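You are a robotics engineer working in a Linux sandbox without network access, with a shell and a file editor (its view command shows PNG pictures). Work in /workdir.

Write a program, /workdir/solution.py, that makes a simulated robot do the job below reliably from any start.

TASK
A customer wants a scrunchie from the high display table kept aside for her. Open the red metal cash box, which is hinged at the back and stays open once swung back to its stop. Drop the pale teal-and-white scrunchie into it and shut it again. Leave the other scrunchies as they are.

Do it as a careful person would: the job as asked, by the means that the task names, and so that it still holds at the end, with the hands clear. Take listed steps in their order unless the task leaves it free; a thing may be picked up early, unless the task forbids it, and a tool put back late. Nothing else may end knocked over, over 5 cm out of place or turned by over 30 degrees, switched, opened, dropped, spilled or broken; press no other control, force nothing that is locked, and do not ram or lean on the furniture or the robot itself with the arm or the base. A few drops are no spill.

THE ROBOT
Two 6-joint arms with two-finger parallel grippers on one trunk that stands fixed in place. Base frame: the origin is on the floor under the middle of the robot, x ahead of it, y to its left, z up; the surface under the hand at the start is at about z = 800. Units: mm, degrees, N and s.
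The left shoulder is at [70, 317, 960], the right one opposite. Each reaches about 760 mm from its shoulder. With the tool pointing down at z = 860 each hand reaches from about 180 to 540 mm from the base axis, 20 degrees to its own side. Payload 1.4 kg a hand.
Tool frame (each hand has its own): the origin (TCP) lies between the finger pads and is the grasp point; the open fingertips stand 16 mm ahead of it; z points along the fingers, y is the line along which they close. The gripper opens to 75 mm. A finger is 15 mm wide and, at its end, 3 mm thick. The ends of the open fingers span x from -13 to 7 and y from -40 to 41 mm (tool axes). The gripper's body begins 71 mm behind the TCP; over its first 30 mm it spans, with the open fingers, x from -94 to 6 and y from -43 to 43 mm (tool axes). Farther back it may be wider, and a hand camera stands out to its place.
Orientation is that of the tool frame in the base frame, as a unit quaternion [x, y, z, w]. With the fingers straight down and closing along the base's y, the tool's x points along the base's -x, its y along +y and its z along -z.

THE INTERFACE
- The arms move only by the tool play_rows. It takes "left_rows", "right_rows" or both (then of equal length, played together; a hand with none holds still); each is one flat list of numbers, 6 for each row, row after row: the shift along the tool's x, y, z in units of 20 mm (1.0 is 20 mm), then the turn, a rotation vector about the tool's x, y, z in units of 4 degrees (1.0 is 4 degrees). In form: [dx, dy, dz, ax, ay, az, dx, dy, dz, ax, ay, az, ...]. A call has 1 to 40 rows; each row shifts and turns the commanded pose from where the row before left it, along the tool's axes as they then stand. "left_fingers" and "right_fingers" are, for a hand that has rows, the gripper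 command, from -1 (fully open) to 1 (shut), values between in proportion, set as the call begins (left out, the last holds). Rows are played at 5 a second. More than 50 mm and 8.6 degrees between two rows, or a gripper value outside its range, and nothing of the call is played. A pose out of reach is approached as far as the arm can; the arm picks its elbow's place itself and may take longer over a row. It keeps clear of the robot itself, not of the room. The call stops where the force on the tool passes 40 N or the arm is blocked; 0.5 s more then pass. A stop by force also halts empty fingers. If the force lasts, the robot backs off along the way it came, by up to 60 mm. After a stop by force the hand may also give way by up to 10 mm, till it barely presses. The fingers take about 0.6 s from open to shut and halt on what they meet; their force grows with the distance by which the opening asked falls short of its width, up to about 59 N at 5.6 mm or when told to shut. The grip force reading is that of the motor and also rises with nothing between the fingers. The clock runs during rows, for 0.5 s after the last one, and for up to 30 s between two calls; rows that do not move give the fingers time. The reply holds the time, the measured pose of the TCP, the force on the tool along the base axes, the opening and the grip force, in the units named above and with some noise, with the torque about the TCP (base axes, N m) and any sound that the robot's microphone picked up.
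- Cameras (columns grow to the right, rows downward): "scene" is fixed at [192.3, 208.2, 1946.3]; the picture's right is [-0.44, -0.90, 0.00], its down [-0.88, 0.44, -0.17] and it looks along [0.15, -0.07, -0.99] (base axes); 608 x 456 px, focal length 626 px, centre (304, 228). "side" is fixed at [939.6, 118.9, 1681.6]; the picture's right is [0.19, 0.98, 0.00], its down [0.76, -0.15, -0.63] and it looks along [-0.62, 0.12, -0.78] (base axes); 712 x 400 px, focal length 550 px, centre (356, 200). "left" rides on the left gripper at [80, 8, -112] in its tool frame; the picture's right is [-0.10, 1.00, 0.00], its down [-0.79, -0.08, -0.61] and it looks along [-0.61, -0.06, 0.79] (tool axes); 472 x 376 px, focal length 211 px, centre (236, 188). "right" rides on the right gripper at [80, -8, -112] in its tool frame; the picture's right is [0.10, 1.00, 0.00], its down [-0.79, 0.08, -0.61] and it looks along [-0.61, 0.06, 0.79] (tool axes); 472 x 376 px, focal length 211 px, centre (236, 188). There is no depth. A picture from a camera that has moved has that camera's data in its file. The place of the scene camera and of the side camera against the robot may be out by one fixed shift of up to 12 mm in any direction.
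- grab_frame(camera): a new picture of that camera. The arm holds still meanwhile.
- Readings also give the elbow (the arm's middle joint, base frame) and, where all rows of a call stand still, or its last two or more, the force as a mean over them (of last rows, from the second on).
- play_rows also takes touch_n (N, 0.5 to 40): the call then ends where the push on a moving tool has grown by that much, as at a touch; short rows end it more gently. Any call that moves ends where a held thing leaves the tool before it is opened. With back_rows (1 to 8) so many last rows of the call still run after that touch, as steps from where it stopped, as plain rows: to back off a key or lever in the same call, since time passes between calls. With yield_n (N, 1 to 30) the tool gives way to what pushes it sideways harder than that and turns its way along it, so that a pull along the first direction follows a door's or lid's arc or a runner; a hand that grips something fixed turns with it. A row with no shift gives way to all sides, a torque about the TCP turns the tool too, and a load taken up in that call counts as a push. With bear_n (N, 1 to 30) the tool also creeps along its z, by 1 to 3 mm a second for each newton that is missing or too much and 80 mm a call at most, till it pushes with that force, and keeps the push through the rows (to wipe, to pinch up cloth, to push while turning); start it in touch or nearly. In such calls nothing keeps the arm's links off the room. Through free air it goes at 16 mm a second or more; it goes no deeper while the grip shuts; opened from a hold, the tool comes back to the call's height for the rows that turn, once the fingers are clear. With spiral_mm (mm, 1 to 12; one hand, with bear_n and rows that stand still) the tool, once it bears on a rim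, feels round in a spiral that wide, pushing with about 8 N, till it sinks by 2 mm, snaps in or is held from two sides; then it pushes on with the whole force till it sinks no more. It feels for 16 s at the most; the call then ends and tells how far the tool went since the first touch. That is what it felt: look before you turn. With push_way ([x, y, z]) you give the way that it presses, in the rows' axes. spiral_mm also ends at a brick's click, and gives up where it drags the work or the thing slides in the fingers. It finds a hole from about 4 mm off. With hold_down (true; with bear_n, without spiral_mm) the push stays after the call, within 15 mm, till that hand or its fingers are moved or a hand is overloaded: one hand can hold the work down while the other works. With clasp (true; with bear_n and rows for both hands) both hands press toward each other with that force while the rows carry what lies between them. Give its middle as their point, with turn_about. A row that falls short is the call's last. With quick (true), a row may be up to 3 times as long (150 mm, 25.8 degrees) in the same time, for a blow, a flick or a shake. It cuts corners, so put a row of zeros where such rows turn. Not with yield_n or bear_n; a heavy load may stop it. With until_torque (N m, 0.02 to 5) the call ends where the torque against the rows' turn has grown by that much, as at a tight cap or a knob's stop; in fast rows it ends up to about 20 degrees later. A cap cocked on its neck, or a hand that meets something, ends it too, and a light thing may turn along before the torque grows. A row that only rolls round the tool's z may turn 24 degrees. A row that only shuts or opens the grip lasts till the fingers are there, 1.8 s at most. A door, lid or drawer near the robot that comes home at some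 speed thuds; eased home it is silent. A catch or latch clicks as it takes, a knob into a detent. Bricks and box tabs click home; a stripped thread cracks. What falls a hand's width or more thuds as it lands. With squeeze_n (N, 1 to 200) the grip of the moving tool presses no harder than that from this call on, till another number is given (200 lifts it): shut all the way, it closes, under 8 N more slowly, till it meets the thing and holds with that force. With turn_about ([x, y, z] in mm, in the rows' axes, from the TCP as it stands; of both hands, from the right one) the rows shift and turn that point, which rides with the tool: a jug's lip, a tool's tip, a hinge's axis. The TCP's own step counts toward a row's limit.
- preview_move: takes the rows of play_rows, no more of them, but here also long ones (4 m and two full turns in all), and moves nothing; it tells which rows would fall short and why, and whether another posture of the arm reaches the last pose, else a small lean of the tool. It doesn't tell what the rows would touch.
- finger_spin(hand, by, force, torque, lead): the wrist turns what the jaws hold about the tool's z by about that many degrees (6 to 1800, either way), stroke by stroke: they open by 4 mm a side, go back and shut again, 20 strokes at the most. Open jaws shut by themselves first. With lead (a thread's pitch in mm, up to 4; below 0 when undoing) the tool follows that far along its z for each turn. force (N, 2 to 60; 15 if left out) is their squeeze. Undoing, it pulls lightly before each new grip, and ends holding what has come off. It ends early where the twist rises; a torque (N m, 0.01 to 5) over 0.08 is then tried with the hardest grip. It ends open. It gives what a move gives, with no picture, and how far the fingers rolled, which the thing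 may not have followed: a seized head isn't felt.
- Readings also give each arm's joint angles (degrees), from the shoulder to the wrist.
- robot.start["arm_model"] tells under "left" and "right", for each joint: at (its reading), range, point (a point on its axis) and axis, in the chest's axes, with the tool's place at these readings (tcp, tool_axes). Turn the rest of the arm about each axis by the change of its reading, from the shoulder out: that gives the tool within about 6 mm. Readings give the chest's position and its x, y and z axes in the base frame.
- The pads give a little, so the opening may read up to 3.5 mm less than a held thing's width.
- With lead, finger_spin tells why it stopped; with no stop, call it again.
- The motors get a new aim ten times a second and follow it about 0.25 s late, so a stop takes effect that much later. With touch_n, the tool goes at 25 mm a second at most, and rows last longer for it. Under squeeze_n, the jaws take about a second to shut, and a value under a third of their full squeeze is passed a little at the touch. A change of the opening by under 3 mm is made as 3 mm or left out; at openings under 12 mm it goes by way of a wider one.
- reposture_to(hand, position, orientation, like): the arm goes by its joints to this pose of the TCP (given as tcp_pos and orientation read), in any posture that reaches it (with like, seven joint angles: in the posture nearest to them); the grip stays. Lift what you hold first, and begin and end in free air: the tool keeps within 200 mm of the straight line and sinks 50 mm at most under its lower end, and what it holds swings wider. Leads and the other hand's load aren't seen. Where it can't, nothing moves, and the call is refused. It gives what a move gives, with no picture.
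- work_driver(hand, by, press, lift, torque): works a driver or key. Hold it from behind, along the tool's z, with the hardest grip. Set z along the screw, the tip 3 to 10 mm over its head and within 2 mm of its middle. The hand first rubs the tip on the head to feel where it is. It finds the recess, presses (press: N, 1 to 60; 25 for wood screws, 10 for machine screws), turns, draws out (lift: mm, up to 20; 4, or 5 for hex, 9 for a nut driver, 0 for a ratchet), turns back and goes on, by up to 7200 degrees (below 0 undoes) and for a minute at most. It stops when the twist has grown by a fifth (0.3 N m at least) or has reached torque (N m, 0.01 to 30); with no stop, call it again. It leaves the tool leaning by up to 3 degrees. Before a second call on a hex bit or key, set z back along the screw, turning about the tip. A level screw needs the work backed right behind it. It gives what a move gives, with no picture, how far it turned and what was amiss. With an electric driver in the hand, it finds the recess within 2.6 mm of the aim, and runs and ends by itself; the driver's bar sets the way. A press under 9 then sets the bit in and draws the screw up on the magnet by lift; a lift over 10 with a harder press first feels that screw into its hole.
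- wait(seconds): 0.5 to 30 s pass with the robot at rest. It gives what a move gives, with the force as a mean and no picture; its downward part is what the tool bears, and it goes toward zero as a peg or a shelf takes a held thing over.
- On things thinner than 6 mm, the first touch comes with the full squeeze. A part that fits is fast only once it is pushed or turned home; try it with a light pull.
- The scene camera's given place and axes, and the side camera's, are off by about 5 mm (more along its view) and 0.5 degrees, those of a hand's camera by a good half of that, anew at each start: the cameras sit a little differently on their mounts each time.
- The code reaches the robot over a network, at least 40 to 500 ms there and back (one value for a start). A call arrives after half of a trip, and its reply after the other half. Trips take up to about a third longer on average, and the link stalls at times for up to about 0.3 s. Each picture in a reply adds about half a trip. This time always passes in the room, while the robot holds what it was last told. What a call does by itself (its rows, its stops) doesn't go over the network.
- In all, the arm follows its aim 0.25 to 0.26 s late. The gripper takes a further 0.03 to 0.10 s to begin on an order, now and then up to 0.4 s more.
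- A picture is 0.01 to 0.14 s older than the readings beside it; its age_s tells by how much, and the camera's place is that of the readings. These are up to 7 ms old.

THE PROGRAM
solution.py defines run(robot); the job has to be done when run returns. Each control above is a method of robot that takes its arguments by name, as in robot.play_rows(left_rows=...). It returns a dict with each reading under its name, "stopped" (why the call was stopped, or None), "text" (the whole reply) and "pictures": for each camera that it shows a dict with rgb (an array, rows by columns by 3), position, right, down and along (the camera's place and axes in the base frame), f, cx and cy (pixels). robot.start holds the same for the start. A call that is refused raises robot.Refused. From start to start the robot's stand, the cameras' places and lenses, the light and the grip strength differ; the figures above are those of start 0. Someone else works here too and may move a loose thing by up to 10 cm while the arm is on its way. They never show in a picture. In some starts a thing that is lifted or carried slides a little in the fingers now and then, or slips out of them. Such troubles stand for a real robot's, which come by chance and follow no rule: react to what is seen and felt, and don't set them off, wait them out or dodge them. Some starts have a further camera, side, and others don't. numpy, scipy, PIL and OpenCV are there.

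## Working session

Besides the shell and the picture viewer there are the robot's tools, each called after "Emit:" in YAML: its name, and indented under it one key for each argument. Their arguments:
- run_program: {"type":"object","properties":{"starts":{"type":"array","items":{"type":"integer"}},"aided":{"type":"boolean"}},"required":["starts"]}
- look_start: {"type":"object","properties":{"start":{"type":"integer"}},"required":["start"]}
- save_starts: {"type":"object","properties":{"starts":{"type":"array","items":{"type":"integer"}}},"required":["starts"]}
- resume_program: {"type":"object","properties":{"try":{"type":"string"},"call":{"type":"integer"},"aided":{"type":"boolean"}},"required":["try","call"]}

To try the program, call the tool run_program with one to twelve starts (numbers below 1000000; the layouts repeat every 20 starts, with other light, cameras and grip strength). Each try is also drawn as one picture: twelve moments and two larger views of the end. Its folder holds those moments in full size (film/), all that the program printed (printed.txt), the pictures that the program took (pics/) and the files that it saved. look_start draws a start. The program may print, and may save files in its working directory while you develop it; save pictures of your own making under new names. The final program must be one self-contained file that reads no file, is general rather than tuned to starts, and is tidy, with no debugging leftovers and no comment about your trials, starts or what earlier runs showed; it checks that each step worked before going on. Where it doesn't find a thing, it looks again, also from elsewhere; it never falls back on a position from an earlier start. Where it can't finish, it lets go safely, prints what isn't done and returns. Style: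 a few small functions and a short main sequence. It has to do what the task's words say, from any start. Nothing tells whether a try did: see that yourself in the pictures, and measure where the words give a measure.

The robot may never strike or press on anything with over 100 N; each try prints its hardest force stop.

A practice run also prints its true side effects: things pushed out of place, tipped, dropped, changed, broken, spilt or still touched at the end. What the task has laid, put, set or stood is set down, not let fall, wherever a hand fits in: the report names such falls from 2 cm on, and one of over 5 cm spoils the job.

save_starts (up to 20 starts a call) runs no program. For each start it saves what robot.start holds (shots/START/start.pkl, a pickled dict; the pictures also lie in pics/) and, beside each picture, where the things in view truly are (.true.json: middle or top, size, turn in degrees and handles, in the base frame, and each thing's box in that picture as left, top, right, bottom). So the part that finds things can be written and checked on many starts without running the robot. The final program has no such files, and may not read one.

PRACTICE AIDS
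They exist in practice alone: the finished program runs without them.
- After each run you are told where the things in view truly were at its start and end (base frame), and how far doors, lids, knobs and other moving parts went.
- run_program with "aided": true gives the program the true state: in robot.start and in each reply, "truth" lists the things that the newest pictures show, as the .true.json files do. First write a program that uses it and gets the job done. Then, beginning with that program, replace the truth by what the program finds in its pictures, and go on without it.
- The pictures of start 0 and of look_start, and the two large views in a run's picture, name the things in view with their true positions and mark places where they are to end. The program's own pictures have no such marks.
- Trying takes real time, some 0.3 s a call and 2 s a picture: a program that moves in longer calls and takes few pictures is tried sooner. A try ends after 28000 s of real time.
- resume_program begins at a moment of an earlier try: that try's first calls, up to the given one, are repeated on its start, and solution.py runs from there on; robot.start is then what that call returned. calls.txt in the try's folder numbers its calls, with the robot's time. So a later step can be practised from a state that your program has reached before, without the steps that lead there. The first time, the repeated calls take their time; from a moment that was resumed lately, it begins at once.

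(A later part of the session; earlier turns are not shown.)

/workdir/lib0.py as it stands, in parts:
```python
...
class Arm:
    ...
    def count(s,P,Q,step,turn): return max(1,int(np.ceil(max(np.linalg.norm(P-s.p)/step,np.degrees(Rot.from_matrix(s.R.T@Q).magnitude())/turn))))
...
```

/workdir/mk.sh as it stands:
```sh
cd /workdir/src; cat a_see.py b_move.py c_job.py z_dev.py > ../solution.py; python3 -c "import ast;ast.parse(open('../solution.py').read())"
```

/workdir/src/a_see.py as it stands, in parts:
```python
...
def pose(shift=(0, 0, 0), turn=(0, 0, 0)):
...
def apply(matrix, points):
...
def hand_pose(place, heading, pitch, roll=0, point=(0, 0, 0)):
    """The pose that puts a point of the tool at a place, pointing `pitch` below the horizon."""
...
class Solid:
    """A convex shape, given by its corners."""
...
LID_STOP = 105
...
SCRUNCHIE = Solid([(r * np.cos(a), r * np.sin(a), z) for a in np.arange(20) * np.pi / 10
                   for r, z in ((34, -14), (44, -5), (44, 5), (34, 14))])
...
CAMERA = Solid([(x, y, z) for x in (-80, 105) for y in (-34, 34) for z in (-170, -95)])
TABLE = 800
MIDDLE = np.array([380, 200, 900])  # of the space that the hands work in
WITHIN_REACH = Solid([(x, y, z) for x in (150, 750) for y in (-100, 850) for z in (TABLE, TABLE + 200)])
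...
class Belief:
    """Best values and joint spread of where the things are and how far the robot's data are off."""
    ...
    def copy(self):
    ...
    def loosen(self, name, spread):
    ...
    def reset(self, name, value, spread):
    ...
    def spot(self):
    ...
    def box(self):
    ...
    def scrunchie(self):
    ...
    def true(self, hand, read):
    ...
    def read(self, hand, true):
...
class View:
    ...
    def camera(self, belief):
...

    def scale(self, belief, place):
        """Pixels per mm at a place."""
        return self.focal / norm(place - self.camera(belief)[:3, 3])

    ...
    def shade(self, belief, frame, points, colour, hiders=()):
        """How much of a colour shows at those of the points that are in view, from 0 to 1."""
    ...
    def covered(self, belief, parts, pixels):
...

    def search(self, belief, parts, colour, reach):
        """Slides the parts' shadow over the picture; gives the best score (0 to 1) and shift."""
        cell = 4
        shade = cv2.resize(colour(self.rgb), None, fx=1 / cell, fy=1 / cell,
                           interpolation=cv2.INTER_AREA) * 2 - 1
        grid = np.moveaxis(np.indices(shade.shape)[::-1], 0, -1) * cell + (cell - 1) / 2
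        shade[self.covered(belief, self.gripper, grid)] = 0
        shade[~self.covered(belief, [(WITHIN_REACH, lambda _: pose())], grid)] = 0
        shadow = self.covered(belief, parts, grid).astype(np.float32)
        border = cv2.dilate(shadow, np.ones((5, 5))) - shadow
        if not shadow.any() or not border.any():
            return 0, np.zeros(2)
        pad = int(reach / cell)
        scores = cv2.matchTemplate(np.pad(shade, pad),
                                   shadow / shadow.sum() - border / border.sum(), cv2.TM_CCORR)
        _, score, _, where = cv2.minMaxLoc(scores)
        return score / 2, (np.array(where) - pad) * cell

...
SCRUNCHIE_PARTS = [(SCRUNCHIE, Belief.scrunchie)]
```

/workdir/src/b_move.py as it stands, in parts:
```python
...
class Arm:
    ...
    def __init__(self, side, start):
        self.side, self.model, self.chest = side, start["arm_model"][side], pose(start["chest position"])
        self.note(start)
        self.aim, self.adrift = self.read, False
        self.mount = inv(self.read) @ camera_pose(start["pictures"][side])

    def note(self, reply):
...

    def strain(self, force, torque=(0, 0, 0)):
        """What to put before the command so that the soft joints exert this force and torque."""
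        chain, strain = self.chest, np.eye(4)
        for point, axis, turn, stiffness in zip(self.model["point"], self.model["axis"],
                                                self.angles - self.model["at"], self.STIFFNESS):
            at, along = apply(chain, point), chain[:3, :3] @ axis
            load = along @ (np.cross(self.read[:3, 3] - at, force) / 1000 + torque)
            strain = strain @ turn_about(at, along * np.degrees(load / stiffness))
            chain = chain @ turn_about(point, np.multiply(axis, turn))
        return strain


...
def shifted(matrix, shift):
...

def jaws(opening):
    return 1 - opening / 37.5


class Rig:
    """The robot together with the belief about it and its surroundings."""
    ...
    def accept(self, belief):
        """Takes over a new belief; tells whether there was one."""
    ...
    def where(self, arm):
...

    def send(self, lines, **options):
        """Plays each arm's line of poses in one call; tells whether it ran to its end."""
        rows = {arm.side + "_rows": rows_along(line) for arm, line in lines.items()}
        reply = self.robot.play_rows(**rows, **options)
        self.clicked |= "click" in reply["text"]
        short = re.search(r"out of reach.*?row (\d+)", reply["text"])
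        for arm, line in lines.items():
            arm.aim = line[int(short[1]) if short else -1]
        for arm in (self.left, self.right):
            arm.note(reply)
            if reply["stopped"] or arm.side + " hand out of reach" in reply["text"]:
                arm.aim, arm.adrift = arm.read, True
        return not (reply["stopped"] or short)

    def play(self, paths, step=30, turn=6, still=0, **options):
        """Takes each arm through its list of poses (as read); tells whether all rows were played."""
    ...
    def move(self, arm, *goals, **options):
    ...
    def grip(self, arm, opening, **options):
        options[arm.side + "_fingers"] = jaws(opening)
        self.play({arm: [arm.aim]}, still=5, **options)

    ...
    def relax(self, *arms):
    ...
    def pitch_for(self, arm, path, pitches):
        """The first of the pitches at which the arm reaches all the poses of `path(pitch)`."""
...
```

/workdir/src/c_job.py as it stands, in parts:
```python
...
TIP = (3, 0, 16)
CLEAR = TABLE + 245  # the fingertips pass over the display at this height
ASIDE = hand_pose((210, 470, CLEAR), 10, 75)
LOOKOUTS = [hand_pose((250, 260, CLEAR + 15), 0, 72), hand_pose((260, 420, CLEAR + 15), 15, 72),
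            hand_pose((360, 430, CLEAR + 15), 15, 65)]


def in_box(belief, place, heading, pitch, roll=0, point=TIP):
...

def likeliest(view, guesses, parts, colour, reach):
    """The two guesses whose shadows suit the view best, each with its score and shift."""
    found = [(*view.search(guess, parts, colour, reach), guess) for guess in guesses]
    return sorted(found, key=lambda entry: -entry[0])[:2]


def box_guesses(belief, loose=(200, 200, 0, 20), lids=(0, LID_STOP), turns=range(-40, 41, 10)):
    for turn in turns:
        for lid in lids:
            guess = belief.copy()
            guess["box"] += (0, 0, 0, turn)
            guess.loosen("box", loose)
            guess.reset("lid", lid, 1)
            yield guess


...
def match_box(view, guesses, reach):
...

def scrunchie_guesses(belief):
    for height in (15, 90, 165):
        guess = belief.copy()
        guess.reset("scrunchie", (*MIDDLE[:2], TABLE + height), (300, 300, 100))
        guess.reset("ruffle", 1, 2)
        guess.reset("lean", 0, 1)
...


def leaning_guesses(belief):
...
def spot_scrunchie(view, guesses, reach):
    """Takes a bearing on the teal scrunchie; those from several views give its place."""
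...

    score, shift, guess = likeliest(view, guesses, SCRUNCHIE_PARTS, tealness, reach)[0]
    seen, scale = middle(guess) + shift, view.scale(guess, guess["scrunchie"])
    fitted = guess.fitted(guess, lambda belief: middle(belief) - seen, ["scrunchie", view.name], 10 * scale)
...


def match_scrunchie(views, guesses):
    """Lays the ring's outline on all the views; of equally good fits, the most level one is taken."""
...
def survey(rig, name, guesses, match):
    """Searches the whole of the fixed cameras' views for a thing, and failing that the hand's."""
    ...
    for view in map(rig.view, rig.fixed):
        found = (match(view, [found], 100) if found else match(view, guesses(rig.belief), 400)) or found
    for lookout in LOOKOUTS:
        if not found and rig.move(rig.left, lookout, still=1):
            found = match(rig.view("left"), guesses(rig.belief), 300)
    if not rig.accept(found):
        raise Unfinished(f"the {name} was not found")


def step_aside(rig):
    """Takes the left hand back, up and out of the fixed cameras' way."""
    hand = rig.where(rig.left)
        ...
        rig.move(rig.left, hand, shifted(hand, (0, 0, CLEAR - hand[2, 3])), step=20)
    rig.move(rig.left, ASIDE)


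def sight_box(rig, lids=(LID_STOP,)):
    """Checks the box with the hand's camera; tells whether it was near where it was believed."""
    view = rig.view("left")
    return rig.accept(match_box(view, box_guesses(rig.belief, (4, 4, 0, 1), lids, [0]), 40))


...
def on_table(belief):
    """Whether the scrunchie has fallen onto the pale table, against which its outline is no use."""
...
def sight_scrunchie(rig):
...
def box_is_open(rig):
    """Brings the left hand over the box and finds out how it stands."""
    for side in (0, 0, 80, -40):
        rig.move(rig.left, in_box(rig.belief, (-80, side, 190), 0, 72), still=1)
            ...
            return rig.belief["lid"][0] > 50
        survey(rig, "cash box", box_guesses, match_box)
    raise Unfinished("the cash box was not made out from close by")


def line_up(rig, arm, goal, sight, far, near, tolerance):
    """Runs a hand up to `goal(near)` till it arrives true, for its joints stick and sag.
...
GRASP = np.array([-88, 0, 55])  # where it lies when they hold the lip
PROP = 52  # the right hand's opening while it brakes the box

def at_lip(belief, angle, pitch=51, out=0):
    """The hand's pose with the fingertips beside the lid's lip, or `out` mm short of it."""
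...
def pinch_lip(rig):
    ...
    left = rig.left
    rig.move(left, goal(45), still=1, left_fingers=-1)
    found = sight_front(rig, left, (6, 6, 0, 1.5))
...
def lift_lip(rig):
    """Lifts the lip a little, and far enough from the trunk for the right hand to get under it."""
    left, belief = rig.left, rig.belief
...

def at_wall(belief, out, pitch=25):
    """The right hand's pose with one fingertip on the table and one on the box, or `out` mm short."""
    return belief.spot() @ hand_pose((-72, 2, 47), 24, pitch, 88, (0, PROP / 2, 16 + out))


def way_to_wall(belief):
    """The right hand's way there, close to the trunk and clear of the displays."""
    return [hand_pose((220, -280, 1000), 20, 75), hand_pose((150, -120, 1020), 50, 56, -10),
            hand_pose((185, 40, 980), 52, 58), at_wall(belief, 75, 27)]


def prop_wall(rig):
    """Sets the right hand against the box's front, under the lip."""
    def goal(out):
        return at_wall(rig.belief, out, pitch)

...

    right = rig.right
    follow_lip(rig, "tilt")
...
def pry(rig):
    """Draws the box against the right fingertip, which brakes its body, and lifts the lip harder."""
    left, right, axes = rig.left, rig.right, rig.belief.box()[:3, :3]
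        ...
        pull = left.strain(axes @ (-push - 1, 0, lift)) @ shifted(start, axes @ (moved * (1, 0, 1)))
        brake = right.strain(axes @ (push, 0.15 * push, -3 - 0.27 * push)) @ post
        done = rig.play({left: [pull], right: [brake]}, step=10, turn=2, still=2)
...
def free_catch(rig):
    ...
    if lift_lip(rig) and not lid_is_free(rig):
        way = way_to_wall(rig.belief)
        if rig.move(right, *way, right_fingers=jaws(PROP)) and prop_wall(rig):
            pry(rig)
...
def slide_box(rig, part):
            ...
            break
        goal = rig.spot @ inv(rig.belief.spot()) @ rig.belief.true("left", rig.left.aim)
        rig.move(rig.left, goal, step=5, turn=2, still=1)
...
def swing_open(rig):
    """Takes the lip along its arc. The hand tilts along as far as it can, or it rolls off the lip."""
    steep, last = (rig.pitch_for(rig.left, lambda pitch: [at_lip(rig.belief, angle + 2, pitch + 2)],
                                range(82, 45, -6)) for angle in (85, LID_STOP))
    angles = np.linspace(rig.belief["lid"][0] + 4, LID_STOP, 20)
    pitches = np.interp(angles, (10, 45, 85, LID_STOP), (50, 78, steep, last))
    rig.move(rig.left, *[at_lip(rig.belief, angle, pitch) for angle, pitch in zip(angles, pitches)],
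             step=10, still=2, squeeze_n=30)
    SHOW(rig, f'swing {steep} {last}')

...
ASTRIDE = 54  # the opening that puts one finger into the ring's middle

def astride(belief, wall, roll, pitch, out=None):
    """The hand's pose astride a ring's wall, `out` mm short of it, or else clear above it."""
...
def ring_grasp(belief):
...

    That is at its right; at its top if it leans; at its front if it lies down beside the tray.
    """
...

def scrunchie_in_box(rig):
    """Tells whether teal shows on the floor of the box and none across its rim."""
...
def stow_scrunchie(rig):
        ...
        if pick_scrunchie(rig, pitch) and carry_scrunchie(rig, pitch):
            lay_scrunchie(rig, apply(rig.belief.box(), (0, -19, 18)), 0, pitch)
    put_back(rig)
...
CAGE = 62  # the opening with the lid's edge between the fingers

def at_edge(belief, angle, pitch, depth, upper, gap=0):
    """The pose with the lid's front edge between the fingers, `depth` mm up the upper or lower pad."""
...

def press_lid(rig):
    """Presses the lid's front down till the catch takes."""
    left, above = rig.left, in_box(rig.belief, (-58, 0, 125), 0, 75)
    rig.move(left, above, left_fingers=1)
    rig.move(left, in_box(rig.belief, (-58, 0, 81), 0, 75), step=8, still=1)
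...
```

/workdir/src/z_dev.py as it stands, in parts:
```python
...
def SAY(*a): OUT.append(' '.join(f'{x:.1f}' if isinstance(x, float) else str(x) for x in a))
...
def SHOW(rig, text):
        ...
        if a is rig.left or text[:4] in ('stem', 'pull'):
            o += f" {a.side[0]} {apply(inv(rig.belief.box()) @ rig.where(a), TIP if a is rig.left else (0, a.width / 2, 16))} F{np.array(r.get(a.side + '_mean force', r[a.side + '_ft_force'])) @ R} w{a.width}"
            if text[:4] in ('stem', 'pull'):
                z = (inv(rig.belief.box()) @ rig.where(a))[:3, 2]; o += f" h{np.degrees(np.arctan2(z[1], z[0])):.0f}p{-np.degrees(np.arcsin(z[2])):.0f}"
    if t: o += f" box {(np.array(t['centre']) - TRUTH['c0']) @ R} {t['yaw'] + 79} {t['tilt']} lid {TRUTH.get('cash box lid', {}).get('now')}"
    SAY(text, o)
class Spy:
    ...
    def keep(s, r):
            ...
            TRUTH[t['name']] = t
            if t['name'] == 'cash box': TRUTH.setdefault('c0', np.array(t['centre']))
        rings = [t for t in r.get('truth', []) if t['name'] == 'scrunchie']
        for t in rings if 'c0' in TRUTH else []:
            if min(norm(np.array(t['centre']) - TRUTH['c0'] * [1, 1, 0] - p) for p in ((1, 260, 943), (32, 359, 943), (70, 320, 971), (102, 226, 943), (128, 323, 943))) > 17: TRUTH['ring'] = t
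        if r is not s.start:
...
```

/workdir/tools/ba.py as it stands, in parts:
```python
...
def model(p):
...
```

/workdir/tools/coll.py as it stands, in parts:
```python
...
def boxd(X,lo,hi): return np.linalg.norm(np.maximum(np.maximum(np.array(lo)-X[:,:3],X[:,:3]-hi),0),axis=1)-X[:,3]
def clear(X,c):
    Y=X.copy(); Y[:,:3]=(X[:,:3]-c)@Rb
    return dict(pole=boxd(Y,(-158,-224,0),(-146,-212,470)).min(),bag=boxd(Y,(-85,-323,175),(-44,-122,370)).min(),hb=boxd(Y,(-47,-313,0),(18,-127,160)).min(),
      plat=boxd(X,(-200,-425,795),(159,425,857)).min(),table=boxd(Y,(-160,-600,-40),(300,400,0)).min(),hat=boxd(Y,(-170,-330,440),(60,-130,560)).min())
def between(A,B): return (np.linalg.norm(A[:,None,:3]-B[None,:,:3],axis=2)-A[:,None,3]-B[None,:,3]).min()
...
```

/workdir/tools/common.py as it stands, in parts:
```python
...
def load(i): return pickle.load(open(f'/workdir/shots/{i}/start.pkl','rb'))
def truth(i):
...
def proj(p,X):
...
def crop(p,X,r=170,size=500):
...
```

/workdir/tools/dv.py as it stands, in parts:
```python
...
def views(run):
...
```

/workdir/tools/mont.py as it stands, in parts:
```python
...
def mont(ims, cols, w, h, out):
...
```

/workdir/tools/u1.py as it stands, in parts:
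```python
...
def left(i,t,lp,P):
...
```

```bash
cd /workdir; for n in 058 059 061 062; do grep -hE "^(swing|caged|tipped|low|pitch|grip|laid)" runs/${n}_start*/out.txt | cut -c1-130 | head -21; done | head -44
```

```text
swing 70 64  l [121.5   4.3 218.5] F[-2.4  3.   1.7] w69.6 box [0.2 1.  1. ] 0.0 0 lid 103.5
pitch 68
grip 18.5
laid  l [ -0.7 -19.4  22. ] F[-1.1 -0.1  1.3] w14.4 box [0.2 1.  1. ] 0.0 0 lid 105.0
caged  l [138.9  55.  181.8] F[-0.1 -1.3  2.3] w62.4 box [0.2 1.  1. ] 0.0 0 lid 105.0
tipped  l [ 49.5  54.5 181.2] F[ 4.8 -1.3  2.4] w62.4 box [0.2 1.  1. ] 0.0 0 lid 75.1
low  l [-47.9  56.2  82.8] F[ 0.5 -0.2 -0.9] w62.6 box [-0.8  1.2  1. ] 0.0 0 lid 8.4
swing 64 52  l [124.2   1.2 216.9] F[-4.   0.4 -1.7] w16.0 box [0. 0. 2.] 0.0 1 lid 105.0
pitch 63
grip 18.3
laid  l [ -3.6 -20.5  22. ] F[-1.7 -0.2  2.5] w13.3 box [-0.  0.  1.] 0.0 0 lid 105.0
caged  l [137.4  52.  179.3] F[-4.5  0.2 -0.7] w62.4 box [-0.  0.  1.] 0.0 0 lid 105.0
tipped  l [ 49.   56.1 179.8] F[ 4.9 -1.2  1.3] w62.4 box [-0.  0.  1.] 0.0 0 lid 73.4
low  l [-50.1  58.1  80.7] F[-0.6  1.1  1.3] w62.4 box [-0.  0.  1.] 0.0 0 lid 5.2
swing 64 58  l [128.4   5.4 220. ] F[-7.7  5.1 -3.7] w69.6 box [10.8 -2.   1. ] 1.0 0 lid 102.8
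pitch 68
grip 19.6
laid  l [ -2.7 -19.6  23. ] F[-0.5 -1.   1.6] w14.1 box [10.8 -2.   1. ] 1.0 0 lid 105.0
caged  l [137.5  53.9 175.9] F[ 3.9 -1.4  1.5] w62.1 box [10.8 -1.8  1. ] 1.0 0 lid 105.0
tipped  l [ 47.1  55.6 180.5] F[ 7.8 -2.9  2.5] w62.1 box [10.8 -1.8  1. ] 1.0 0 lid 74.2
low  l [-51.9  57.4  79.9] F[ 0.1 -0.9  0.6] w62.4 box [10.8 -1.8  1. ] 1.0 0 lid 6.0
swing 64 52  l [107.8   2.4 220.2] F[-3.3  1.3 -2.6] w15.6 box [-2.1 -0.7  1. ] 0.0 0 lid 105.0
swing 64 58  l [119.2  -2.4 215.9] F[-3.5  0.7 -1.5] w21.9 box [ 9.8 -2.1  1. ] 0.0 0 lid 105.0
pitch 68
grip 21.3
laid  l [ -2.2 -21.   21.5] F[-1.   0.1  1.5] w14.6 box [ 9.8 -2.2  1. ] 0.0 0 lid 105.0
caged  l [140.8  54.1 172.9] F[ 3.8 -2.4  1.1] w62.4 box [ 9.8 -2.   1. ] 0.0 0 lid 105.0
tipped  l [ 49.1  55.8 181.2] F[ 5.3 -2.8  1.6] w62.4 box [ 9.8 -2.   1. ] 0.0 0 lid 75.8
low  l [-50.1  58.4  80.4] F[ 0.9 -0.8  0.4] w62.6 box [ 9.8 -2.   1. ] 0.0 0 lid 8.4
swing 70 64  l [122.9  12.6 219.1] F[-5.6  5.8 -2.8] w69.6 box [-6.7 -5.2  1. ] 1.0 0 lid 102.8
pitch 73
grip 19.9
laid  l [ -1.1 -19.7  22.2] F[ 1.9 -0.8  0.6] w13.8 box [-7.  -4.7  1. ] 1.0 0 lid 105.0
caged  l [137.8  53.2 182.5] F[ 0.2 -0.5  1.7] w61.8 box [-7.1 -4.6  1. ] 1.0 0 lid 105.0
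tipped  l [ 50.1  54.9 182.3] F[ 1.9  0.1 -0.1] w61.8 box [-7.1 -4.6  1. ] 1.0 0 lid 74.9
low  l [-48.8  58.1  84. ] F[-0.5  0.7  0. ] w62.1 box [-7.1 -4.6  1. ] 1.0 0 lid 8.1
swing 70 64  l [129.3   8.  218.9] F[-6.1  6.  -4. ] w69.6 box [-0.6  2.2  1. ] 2.0 0 lid 104.6
pitch 68
grip 17.3
pitch 73
grip 21.4
laid  l [ -6.2 -24.6  40.7] F[-2.8 -0.8 13.3] w14.9 box [-0.6  2.2  1. ] 2.0 0 lid 105.0
caged  l [139.   54.9 180.5] F[ 0.4 -0.6  0.9] w61.7 box [-0.4  3.1  1. ] 2.0 0 lid 105.0
tipped  l [ 48.2  55.6 182. ] F[ 6.2 -2.2  3. ] w61.7 box [-0.4  3.1  1. ] 2.0 0 lid 74.5
```

```bash
cd /workdir/tools; cat > hat.py <<'E'
from common import *
from scipy.spatial.transform import Rotation as Rot
np.set_printoptions(precision=0,suppress=True)
def fr(n):
    t=[t for t in truth(n) if t['name']=='cash box'][0]
    return np.array([*t['centre'][:2],800.]),Rot.from_euler('z',t['yaw']+90,degrees=True).as_matrix()
ims=[]
sel=[(10,'scene'),(175,'scene'),(255,'scene'),(155,'side'),(55,'side'),(75,'side'),(8,'side'),(16,'side'),(7,'side')]
for n,cam in sel:
    p=load(n)['pictures'][cam]; c,R=fr(n); X=c+R@[-90,-222,480]
    u,v=proj(p,X); z=(X-p['position'])@p['along']; h=260*p['f']/z; s=250/h
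    im=crop(p,X,260,500).copy()
    def dr(P,col):
        for q in proj(p,np.array(P)@R.T+c): cv2.circle(im,(int((q[0]-u)*s+250),int((q[1]-v)*s+250)),2,col,-1)
    a=np.linspace(0,6.28,40)
    dr([(-95+88*np.cos(t),-222+82*np.sin(t),520) for t in a],(0,255,0))
    dr([(-152,-218,z) for z in range(0,520,20)],(0,0,255))
    dr([(x,y,z) for x in(-85,-44) for y in(-323,-122) for z in range(175,371,39)],(255,0,0))
    ims.append((n,im))
from mont import mont
mont(ims,3,500,500,'/workdir/view/hat.png')
E
python3 hat.py
```

```text
(no output)
```

View /workdir/view/hat.png

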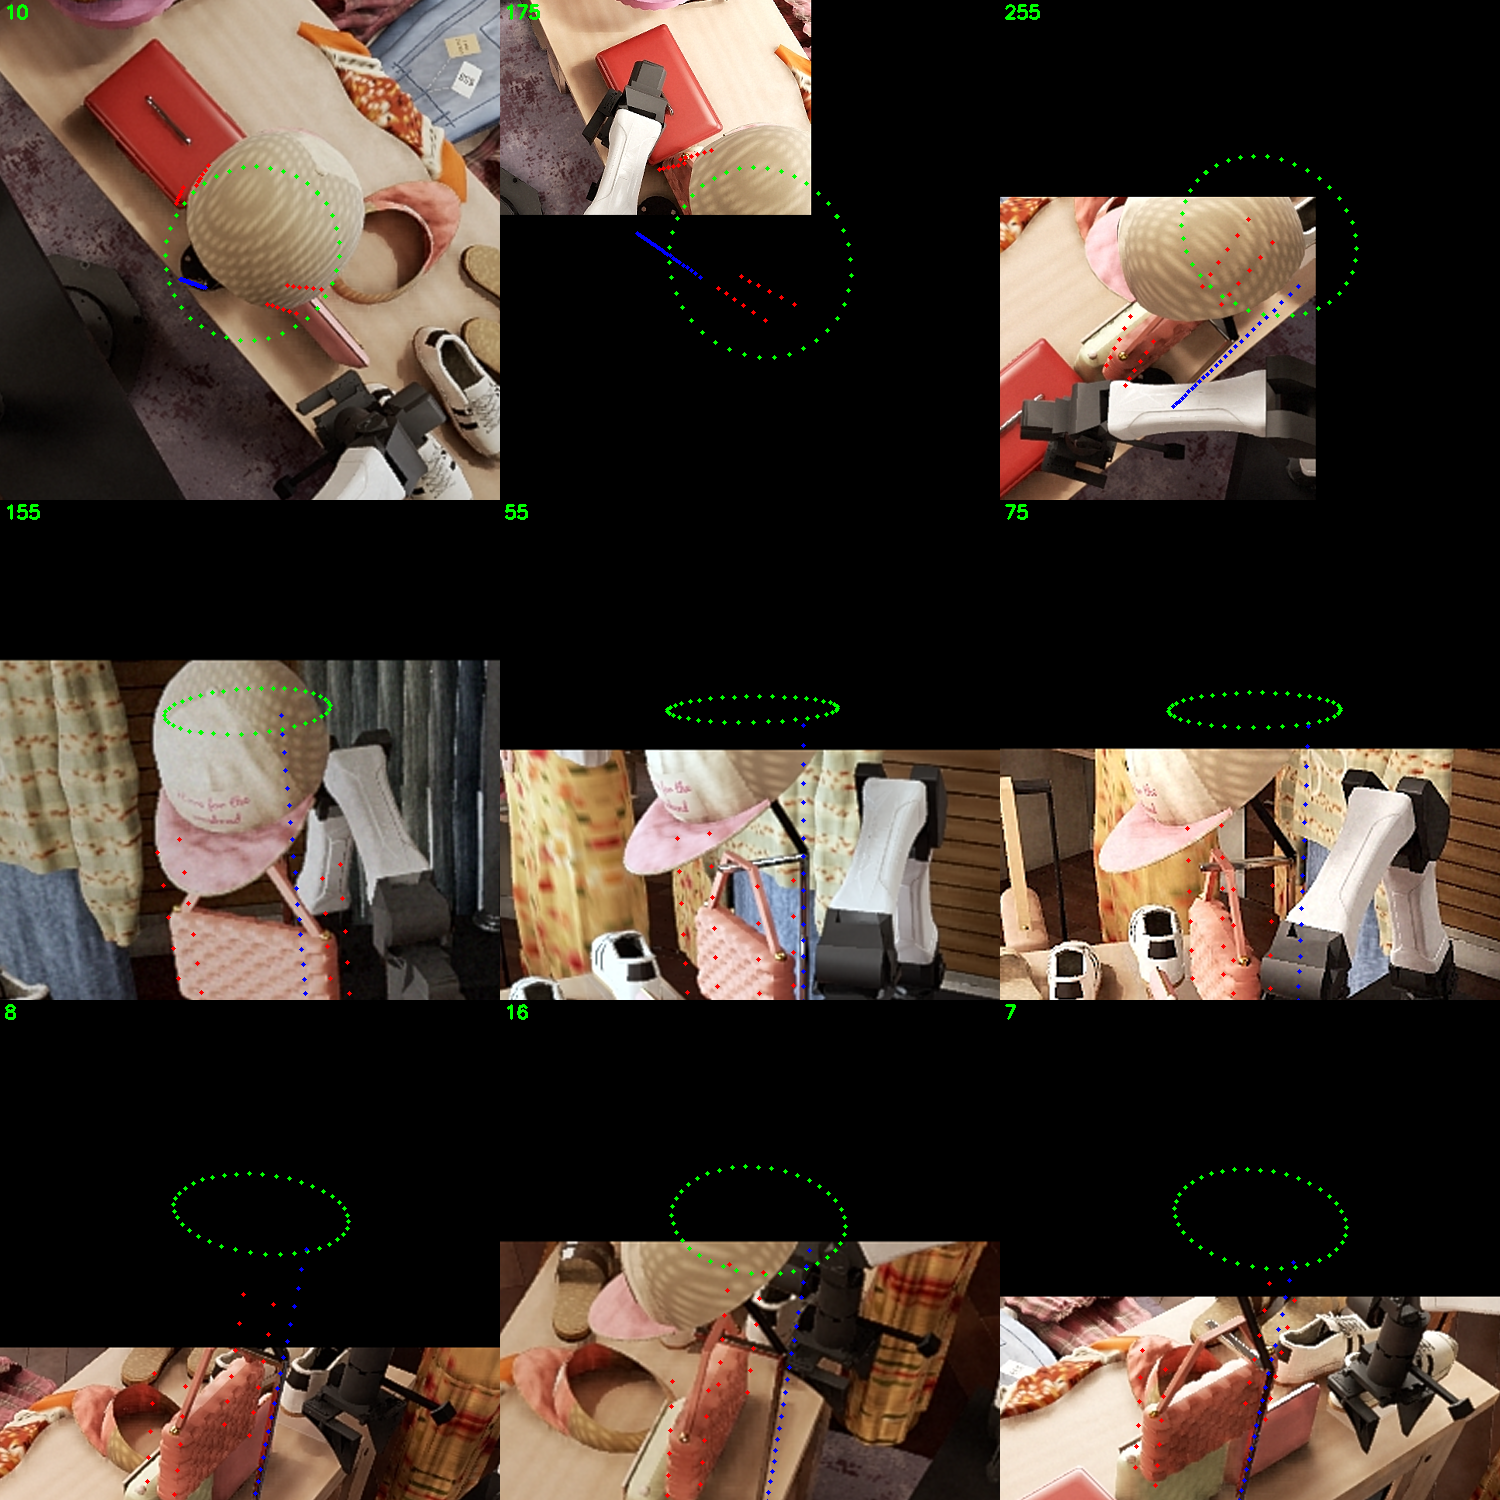

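```bash
cd /workdir/tools; python3 - <<'E'
s=open('coll.py').read()
s=s.replace("pole=boxd(Y,(-158,-224,0),(-146,-212,470)).min(),bag=boxd(Y,(-85,-323,175),(-44,-122,370)).min()","pole=boxd(Y,(-158,-224,0),(-146,-212,380)).min(),bag=min(boxd(Y,(-85,-323,175),(-44,-122,290)).min(),boxd(Y,(-72,-280,290),(-58,-165,340)).min())")
s=s.replace("hat=boxd(Y,(-170,-330,440),(60,-130,560)).min())","hat=min((np.linalg.norm(Y[:,:3]-(-55,-218,495),axis=1)-Y[:,3]-90).min(),boxd(Y,(0,-298,370),(95,-138,440)).min()))")
open('coll.py','w').write(s)
E
cd /workdir/src; cp c_job.py c_job_v17.py; cp a_see.py a_see_v17.py; cp b_move.py b_move_v17.py; cp z_dev.py z_dev_v17.py; grep -n "left\|right" a_see.py b_move.py | cut -c1-170; grep -c "left\|right" c_job.py
```

```text
a_see.py:4:origin under its middle, x toward the hinge, y to the left and z up.
a_see.py:117:              **{hand + part: spread for hand in ("left", "right") for part, spread in (
a_see.py:223:    axes = np.transpose([picture[axis] for axis in ("right", "down", "along")])
b_move.py:60:        self.left, self.right = Arm("left", robot.start), Arm("right", robot.start)
b_move.py:62:        self.view("right")
b_move.py:74:        arm = {"left": self.left, "right": self.right}.get(camera)
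b_move.py:77:        view = View(camera, reply["pictures"][camera], arm, None if arm is self.left else self.left)
b_move.py:94:        for arm in (self.left, self.right):
b_move.py:114:        """Sets the command outright, as it is known only roughly after a call was cut short."""
112
```

```bash
cd /workdir/src; python3 - <<'E'
import re
def sub(s,a,b,n=1):
    assert s.count(a)>=1,(a,)
    if n: assert s.count(a)==n,(a,s.count(a))
    return s.replace(a,b)

# ---- seeing
s=open('a_see_v16.py').read()
s=sub(s,'''TABLE = 800
''','''SURROUNDINGS = Solid([(x, y, z) for x in (-200, 360) for y in (-250, 520) for z in (0, 200)])  # of the box
TABLE = 800
''')
s=sub(s,'''    def scale(self, belief, place):''','''    def middle(self, belief, height):
        """The place at a height that shows in the middle of the picture."""
        along, eye = self.camera(belief)[:3, 2:].T
        return eye + along * (height - eye[2]) / along[2]

    def scale(self, belief, place):''')
s=sub(s,'''    def search(self, belief, parts, colour, reach):''','''    def search(self, belief, parts, colour, reach, region=None):''')
s=sub(s,'''        shade[self.covered(belief, self.gripper, grid)] = 0
''','''        shade[self.covered(belief, self.gripper, grid)] = 0
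        if region:
            shade[~self.covered(belief, [region], grid)] = 0
''')
open('a_see.py','w').write(s)

# ---- moving
s=open('b_move_v17.py').read()
s=sub(s,'''        self.note(start)
        self.aim''','''        self.foot = apply(self.chest, self.model["point"][0])[:2]
        self.sign = 1 if side == "left" else -1
        self.note(start)
        self.aim''')
s=sub(s,'''    def strain(self''','''    def distance(self, place):
        return norm(place[:2] - self.foot)

    def bearing(self, place):
        return np.degrees(np.arctan2(*(place[:2] - self.foot)[::-1]))

    def strain(self''')
s=sub(s,'''def jaws(opening):
    return 1 - opening / 37.5


''','')
s=sub(s,'''        self.left, self.right = Arm("left", robot.start), Arm("right", robot.start)
''','''        self.arms = {side: Arm(side, robot.start) for side in ("left", "right")}
        self.hand, self.helper = self.arms.values()
''')
s=sub(s,'''        self.view("right")
''','''
    def share_work(self):
        """The arm that is nearer to the box does the work, and the other one helps."""
        self.hand, self.helper = sorted(self.arms.values(), key=lambda arm: arm.distance(self.belief["box"]))
        self.view(self.helper.side)
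''')
s=sub(s,'''        arm = {"left": self.left, "right": self.right}.get(camera)
        reply = self.robot.grab_frame(camera=camera)
''','''        arm, reply = self.arms.get(camera), self.robot.grab_frame(camera=camera)
''')
s=sub(s,"None if arm is self.left else self.left","None if arm is self.hand else self.hand")
s=sub(s,"for arm in (self.left, self.right):","for arm in self.arms.values():")
s=sub(s,'''    def send(self, lines, **options):''','''    def look(self):
        return self.view(self.hand.side)

    def send(self, lines, opening=None, **options):''')
s=sub(s,'''        reply = self.robot.play_rows(**rows, **options)
''','''        if opening is not None:
            options.update({arm.side + "_fingers": 1 - opening / 37.5 for arm in lines})
        reply = self.robot.play_rows(**rows, **options)
''')
s=sub(s,'''        options[arm.side + "_fingers"] = jaws(opening)
        self.play({arm: [arm.aim]}, still=5, **options)''','''        self.play({arm: [arm.aim]}, still=5, opening=opening, **options)''')
open('b_move.py','w').write(s)

# ---- the job
s=open('c_job_v17.py').read()
s=sub(s,'''ASIDE = hand_pose((210, 470, CLEAR), 10, 75)
LOOKOUTS = [hand_pose((250, 260, CLEAR + 15), 0, 72), hand_pose((260, 420, CLEAR + 15), 15, 72),
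            hand_pose((360, 430, CLEAR + 15), 15, 65)]
''','''ASIDE = {"left": hand_pose((210, 470, CLEAR), 10, 75), "right": hand_pose((215, -260, CLEAR), 20, 75)}
LOOKOUTS = [hand_pose((200, 100, CLEAR + 15), -25, 72), hand_pose((200, 120, CLEAR + 15), 15, 72),
            hand_pose((300, 130, CLEAR + 15), 15, 65)]  # from the floor under the arm
''')
s=sub(s,'''def likeliest(view, guesses, parts, colour, reach):''','''def likeliest(view, guesses, *search):''')
s=sub(s,"view.search(guess, parts, colour, reach), guess)","view.search(guess, *search), guess)")
s=sub(s,'''def box_guesses(belief, loose=(200, 200, 0, 20), lids=(0, LID_STOP), turns=range(-40, 41, 10)):
    for turn in turns:
        for lid in lids:
            guess = belief.copy()
            guess["box"] += (0, 0, 0, turn)
            guess.loosen("box", loose)
            guess.reset("lid", lid, 1)
            yield guess
''','''def lid_guesses(belief, loose, lids=(0, LID_STOP)):
    for lid in lids:
        guess = belief.copy()
        guess.loosen("box", loose)
        guess.reset("lid", lid, 1)
        yield guess


def box_guesses(view, belief):
    for heading in range(-60, 61, 10):
        guess = belief.copy()
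        guess["box"] = (*view.middle(belief, TABLE)[:2], belief["box"][2], heading)
        yield from lid_guesses(guess, (200, 200, 0, 20))
''')
s=sub(s,'''def scrunchie_guesses(belief):''','''def scrunchie_guesses(view, belief):''')
s=sub(s,"(*MIDDLE[:2], TABLE + height)","view.middle(belief, TABLE + height)")
s=sub(s,'''    score, shift, guess = likeliest(view, guesses, SCRUNCHIE_PARTS, tealness, reach)[0]
''','''    region = (SURROUNDINGS, Belief.spot)
    score, shift, guess = likeliest(view, guesses, SCRUNCHIE_PARTS, tealness, reach, region)[0]
''')
s=sub(s,'''match(view, guesses(rig.belief), 400)) or found''','''match(view, guesses(view, rig.belief), 400)) or found''')
s=sub(s,'''        if not found and rig.move(rig.left, lookout, still=1):
            found = match(rig.view("left"), guesses(rig.belief), 300)
''','''        if not found and rig.move(rig.hand, shifted(lookout, (*rig.hand.foot, 0)), still=1):
            view = rig.look()
            found = match(view, guesses(view, rig.belief), 300)
''')
s=sub(s,'"""Takes the left hand back, up','"""Takes the working hand back, up')
s=sub(s,"rig.move(rig.left, ASIDE)","rig.move(rig.hand, ASIDE[rig.hand.side])")
s=sub(s,'''    view = rig.view("left")
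    return rig.accept(match_box(view, box_guesses(rig.belief, (4, 4, 0, 1), lids, [0]), 40))''','''    view = rig.look()
    return rig.accept(match_box(view, lid_guesses(rig.belief, (4, 4, 0, 1), lids), 40))''')
s=sub(s,"Brings the left hand over","Brings the hand over")
s=sub(s,"for side in (0, 0, 80, -40):","for side in (20, 20, 80, -20):")
s=sub(s,"the right hand's opening while","the helper's opening while")
s=sub(s,"for the right hand to get under it","for the helper to get under it")
s=sub(s,'''def at_wall(belief, out, pitch=25):
    """The right hand's pose with one fingertip on the table and one on the box, or `out` mm short."""
    return belief.spot() @ hand_pose((-72, 2, 47), 24, pitch, 88, (0, PROP / 2, 16 + out))


def way_to_wall(belief):
    """The right hand's way there, close to the trunk and clear of the displays."""
    return [hand_pose((220, -280, 1000), 20, 75), hand_pose((150, -120, 1020), 50, 56, -10),
            hand_pose((185, 40, 980), 52, 58), at_wall(belief, 75, 27)]
''','''def at_wall(rig, out, pitch):
    """The helper's pose with one fingertip on the table and one on the box, or `out` mm short."""
    sign = rig.hand.sign
    return rig.belief.spot() @ hand_pose((-72, 2 * sign, 47), 24 * sign, pitch, 88 * sign,
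                                         (0, PROP / 2 * sign, 16 + out))


def way_to_wall(rig):
    """The helper's way there, close to the trunk and clear of the displays."""
    sign = rig.hand.sign
    return [ASIDE[rig.helper.side], hand_pose((150, -120 * sign, 1020), 50 * sign, 56, -10 * sign),
            rig.belief.spot() @ hand_pose((-295, -115 * sign, 180), 41 * sign, 58), at_wall(rig, 75, 27)]
''')
s=sub(s,"Sets the right hand against","Sets the helper against")
s=sub(s,"at_wall(rig.belief, out, pitch)","at_wall(rig, out, pitch)",2)
s=sub(s,"against the right fingertip","against the helper's fingertip")
s=sub(s,"(push, 0.15 * push, -3","(push, 0.15 * push * left.sign, -3")
s=sub(s,"way_to_wall(rig.belief)","way_to_wall(rig)")
s=sub(s,'''    steep, last = (rig.pitch_for(rig.left, lambda pitch: [at_lip(rig.belief, angle + 2, pitch + 2)],
                                range(82, 45, -6)) for angle in (85, LID_STOP))
''','''    steepest = [rig.pitch_for(rig.hand, lambda pitch: [at_lip(rig.belief, angle + 2, pitch + 2)],
                              range(78, 33, -4)) for angle in (45, 85, LID_STOP)]
''')
s=sub(s,"(50, 78, steep, last))","(50, *steepest))")
s=sub(s,"f'swing {steep} {last}'","f'swing {steepest}'")

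a=s.index("def astride("); b=s.index("def scrunchie_in_box(")
s=s[:a]+'''def astride(wall, heading, roll, pitch, out=None):
    """The hand's pose astride a ring's wall, `out` mm short of it, or else clear above it."""
    slope, roll_sine, pitch_sine, pitch_cosine = np.radians(min(90, pitch + 10)), *np.sin(
        np.radians([roll, pitch, 90 - pitch]))
    ahead, tip = 12 * pitch_cosine * abs(roll_sine), max(wall[2] - 12 * pitch_sine, TABLE + 7)
    if out is None:
        out = max(80, (CLEAR - tip) / np.sin(slope))
    place = (ahead - out * np.cos(slope), 0, tip + out * np.sin(slope))
    return pose((*wall[:2], 0), (0, 0, heading)) @ hand_pose(place, 0, pitch, roll, (2, 0, 15))


def far_off(rig):
    return rig.hand.distance(rig.belief["scrunchie"]) > 560


def ring_grasp(rig):
    """Where to take the scrunchie's wall, and the hand's heading and roll for it.

    That is at its right; at its top if it leans; at its front if it is far off or down beside the tray.
    """
    belief, lean = rig.belief, rig.belief["lean"]
    heading = rig.hand.bearing(belief["scrunchie"]) if far_off(rig) else belief["box"][3]
    way = heading + (180 + 5 * rig.hand.sign if far_off(rig) or on_table(belief) else -90)
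    if norm(lean) > 15:
        way = np.degrees(np.arctan2(lean[0], -lean[1]))
    wall = apply(belief.scrunchie() @ pose(turn=(0, 0, way)), (29, 0, 0))
    return wall, heading, (heading - way) % 180 - 90


def at_ring(rig, pitch, out=None):
    return astride(*ring_grasp(rig), pitch, out)


def holds_scrunchie(rig):
    return 4 < rig.hand.width < 40


def ring_pitch(rig, flat=False):
    """The steepest pitch that reaches the scrunchie with some to spare, or else the flattest."""
    def path(pitch):
        return [at_ring(rig, pitch + (-6 if flat else 3), out) for out in (None, 50, 0)]

    return rig.pitch_for(rig.hand, path, range(60, 80, 5) if flat else range(78, 25, -5))


def locate_scrunchie(rig):
    """Looks at it from two places above, which gives its height and tells whether it leans."""
    survey(rig, "teal scrunchie", scrunchie_guesses, spot_scrunchie)
    pitch, (_, heading, roll), views = ring_pitch(rig), ring_grasp(rig), []
    for side in (50, -30):
        above = apply(pose(rig.belief["scrunchie"], (0, 0, heading)), (-20, side, 0))
        rig.move(rig.hand, astride(above, heading, roll if far_off(rig) else 0, pitch),
                 still=1, opening=ASTRIDE)
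        views.append(rig.look())
        if not rig.accept(spot_scrunchie(views[-1], [rig.belief], 160)):
            return False
    return on_table(rig.belief) or rig.accept(match_scrunchie(views, leaning_guesses(rig.belief)))


def pick_scrunchie(rig, pitch):
    def goal(out=None):
        return at_ring(rig, pitch, out)

    hand = rig.hand
    rig.move(hand, goal())
    lead = line_up(rig, hand, goal, lambda: sight_scrunchie(rig), 60, 35, (3, 3, 5))
    if lead is not None and rig.move(hand, shifted(goal(0), lead), step=6, still=2):
        SAY('down', (goal(0) - rig.where(hand))[:3, 3] @ goal(0)[:3, :3], hand.force)
        rig.grip(hand, 0, squeeze_n=20)
        SAY('grip', hand.width)
    rig.move(hand, goal(), step=10)
    return holds_scrunchie(rig)


def way_to_floor(rig, pitch):
    """The hand's way over the box and down, steep enough to fit in, till the ring is on its floor."""
    belief, roll, steep = rig.belief, ring_grasp(rig)[2], max(pitch, 62)
    held = inv(at_ring(rig, pitch, 0)) @ belief.scrunchie()
    ring = apply(hand_pose((0, 0, 0), 0, steep, roll, TIP) @ held, SCRUNCHIE.ends)
    return [in_box(belief, (20, 130, 240), 0, pitch, roll), in_box(belief, (-25, 20, 170), 0, steep, roll),
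            in_box(belief, (5, 20, 3 - ring[..., 2].min()), 0, steep, roll)]


def carry_scrunchie(rig, pitch):
    """Takes it over the box; tells whether it is still held and the box stands open below it."""
    rig.move(rig.hand, *way_to_floor(rig, pitch)[:2], step=20, still=1)
    return (sight_box(rig) or box_is_open(rig)) and holds_scrunchie(rig)


def lay_scrunchie(rig, resting):
    """Lets it go just short of the hand's pose in which it would rest, and draws back."""
    def short(out):
        return shifted(resting @ pose((0, 0, -out / 2)), (0, 0, out / 2))

    hand = rig.hand
    rig.move(hand, short(80), step=15)
    rig.move(hand, short(40), step=12)
    rig.move(hand, short(9), step=6, still=1)
    SHOW(rig, 'laid')
    rig.relax(hand)
    rig.grip(hand, ASTRIDE)
    rig.move(hand, resting @ pose((0, 0, -45)), short(110), step=15)


def put_back(rig):
    """Returns the scrunchie to where it was taken from, if it is held."""
    if holds_scrunchie(rig):
        step_aside(rig)
        pitch = ring_pitch(rig, flat=on_table(rig.belief))
        rig.move(rig.hand, at_ring(rig, pitch))
        lay_scrunchie(rig, at_ring(rig, pitch, 0))


'''+s[b:]
s=sub(s,"lay_scrunchie(rig, apply(rig.belief.box(), (0, -19, 18)), 0, pitch)","lay_scrunchie(rig, way_to_floor(rig, pitch)[-1])")

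a=s.index("def at_edge("); b=s.index("def press_lid(")
s=s[:a]+'''def at_edge(rig, angle, pitch, depth, upper, gap=0):
    """The pose with the lid's front edge between the fingers, `depth` mm up the upper or lower pad.

    An arm that comes from far to one side keeps some of its slant, so as to reach.
    """
    edge, pad = ((-80, 55, 78), CAGE / 2 - gap) if upper else ((-83, 55, 53), -CAGE / 2)
    sign, slant = rig.hand.sign, rig.hand.bearing(rig.belief["box"]) - rig.belief["box"][3]
    kept = pose(turn=(0, (slant - np.clip(slant, -22, 22)) * sign, 0))
    return (rig.belief.lid(angle) @ hand_pose(edge, 0, pitch - angle, 90 * sign) @ kept
            @ pose((-3, -pad * sign, depth - 16)))


def lower_lid(rig):
    """Tips the lid forward with the upper finger and lets it down on the lower one."""
    def around(depth, pitch):
        return at_edge(rig, LID_STOP, pitch, depth, True, 10)

    hand = rig.hand
    top = rig.pitch_for(hand, lambda pitch: [around(-25, pitch), around(25, pitch)], range(70, 34, -5))
    middle = rig.pitch_for(hand, lambda pitch: [at_edge(rig, 80, pitch + 2, 25, True)], range(66, 44, -5))
    before = in_box(rig.belief, (20, 55, 260), 0, top, 45 * hand.sign)
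    rig.move(hand, before, around(-25, top), still=1, opening=CAGE)
    if not (sight_box(rig) and rig.move(hand, around(25, top), step=8, still=1)):
        rig.move(hand, around(-25, top), before, step=12)
        return
    SHOW(rig, f'caged {top} {middle}')
    tipping = [at_edge(rig, angle, np.interp(angle, (80, LID_STOP), (middle, top)), 25, True)
               for angle in range(LID_STOP, 74, -5)]
    sinking = [at_edge(rig, angle, np.interp(angle, (10, 60), (44, middle)),
                       np.interp(angle, (10, 60), (22, 30)), False) for angle in range(60, 9, -5)]
    rig.move(hand, *tipping, step=6)
    SHOW(rig, 'tipped')
    rig.move(hand, *sinking, step=9, still=1)
    SHOW(rig, 'low')
    rig.move(hand, at_edge(rig, 4, 44, 18, False), step=5, still=1)
    SHOW(rig, 'down')
    for _ in range(2):
        if rig.move(hand, at_edge(rig, 1, 44, -22, False), step=4, opening=75):
            break
    rig.move(hand, in_box(rig.belief, (-90, 40, 140), 0, 60, 70 * hand.sign))


'''+s[b:]
s=sub(s,'''        survey(rig, "cash box", box_guesses, match_box)
        for name''','''        rig.play({arm: [ASIDE[side]] for side, arm in rig.arms.items()})
        survey(rig, "cash box", box_guesses, match_box)
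        rig.share_work()
        for name''')
s=s.replace('rig.view("left")','rig.look()').replace('rig.belief.true("left", rig.left.aim)','rig.belief.true(rig.hand.side, rig.hand.aim)')
s=s.replace("left_fingers=-1","opening=75").replace("left_fingers=1","opening=0").replace("right_fingers=jaws(PROP)","opening=PROP")
s=s.replace("rig.left","rig.hand").replace("rig.right","rig.helper")
out=[]
for l in s.splitlines(True):
    if not ('"left"' in l or 'at its right' in l):
        l=re.sub(r'\bleft\b','hand',l); l=re.sub(r'\bright\b','helper',l)
    out.append(l)
s=''.join(out)
open('c_job.py','w').write(s)

s=open('z_dev_v17.py').read()
s=s.replace("rig.left","rig.hand").replace("rig.right","rig.helper").replace("(0, a.width / 2, 16)","(0, a.width / 2 * rig.hand.sign, 16)")
s=s.replace("{t['yaw'] + 79}","{t['yaw'] - TRUTH['y0']}").replace("TRUTH.setdefault('c0', np.array(t['centre']))","TRUTH.setdefault('c0', np.array(t['centre'])); TRUTH.setdefault('y0', t['yaw'])")
s=s.replace("norm(np.array(t['centre']) - TRUTH['c0'] * [1, 1, 0] - p)","norm(apply(pose(turn=(0, 0, -79 - TRUTH['y0'])), np.array(t['centre']) - TRUTH['c0'] * [1, 1, 0]) - p)")
open('z_dev.py','w').write(s)
E
cd ..; python3 tools/final.py; sh mk.sh; grep -n "hand = rig.where\|hand = hand\|, hand = \|hand, \w* = " src/c_job.py
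```

```text
never used: {'run'}
undefined: set()
lines 1110 long: []
115:    hand = rig.where(rig.hand)
117:        hand = hand @ pose((0, 0, -20))
227:    belief, hand = rig.belief, rig.where(rig.hand)
249:    hand, belief = rig.hand, rig.belief
572:    hand, above = rig.hand, in_box(rig.belief, (-58, 0, 125), 0, 75)
```

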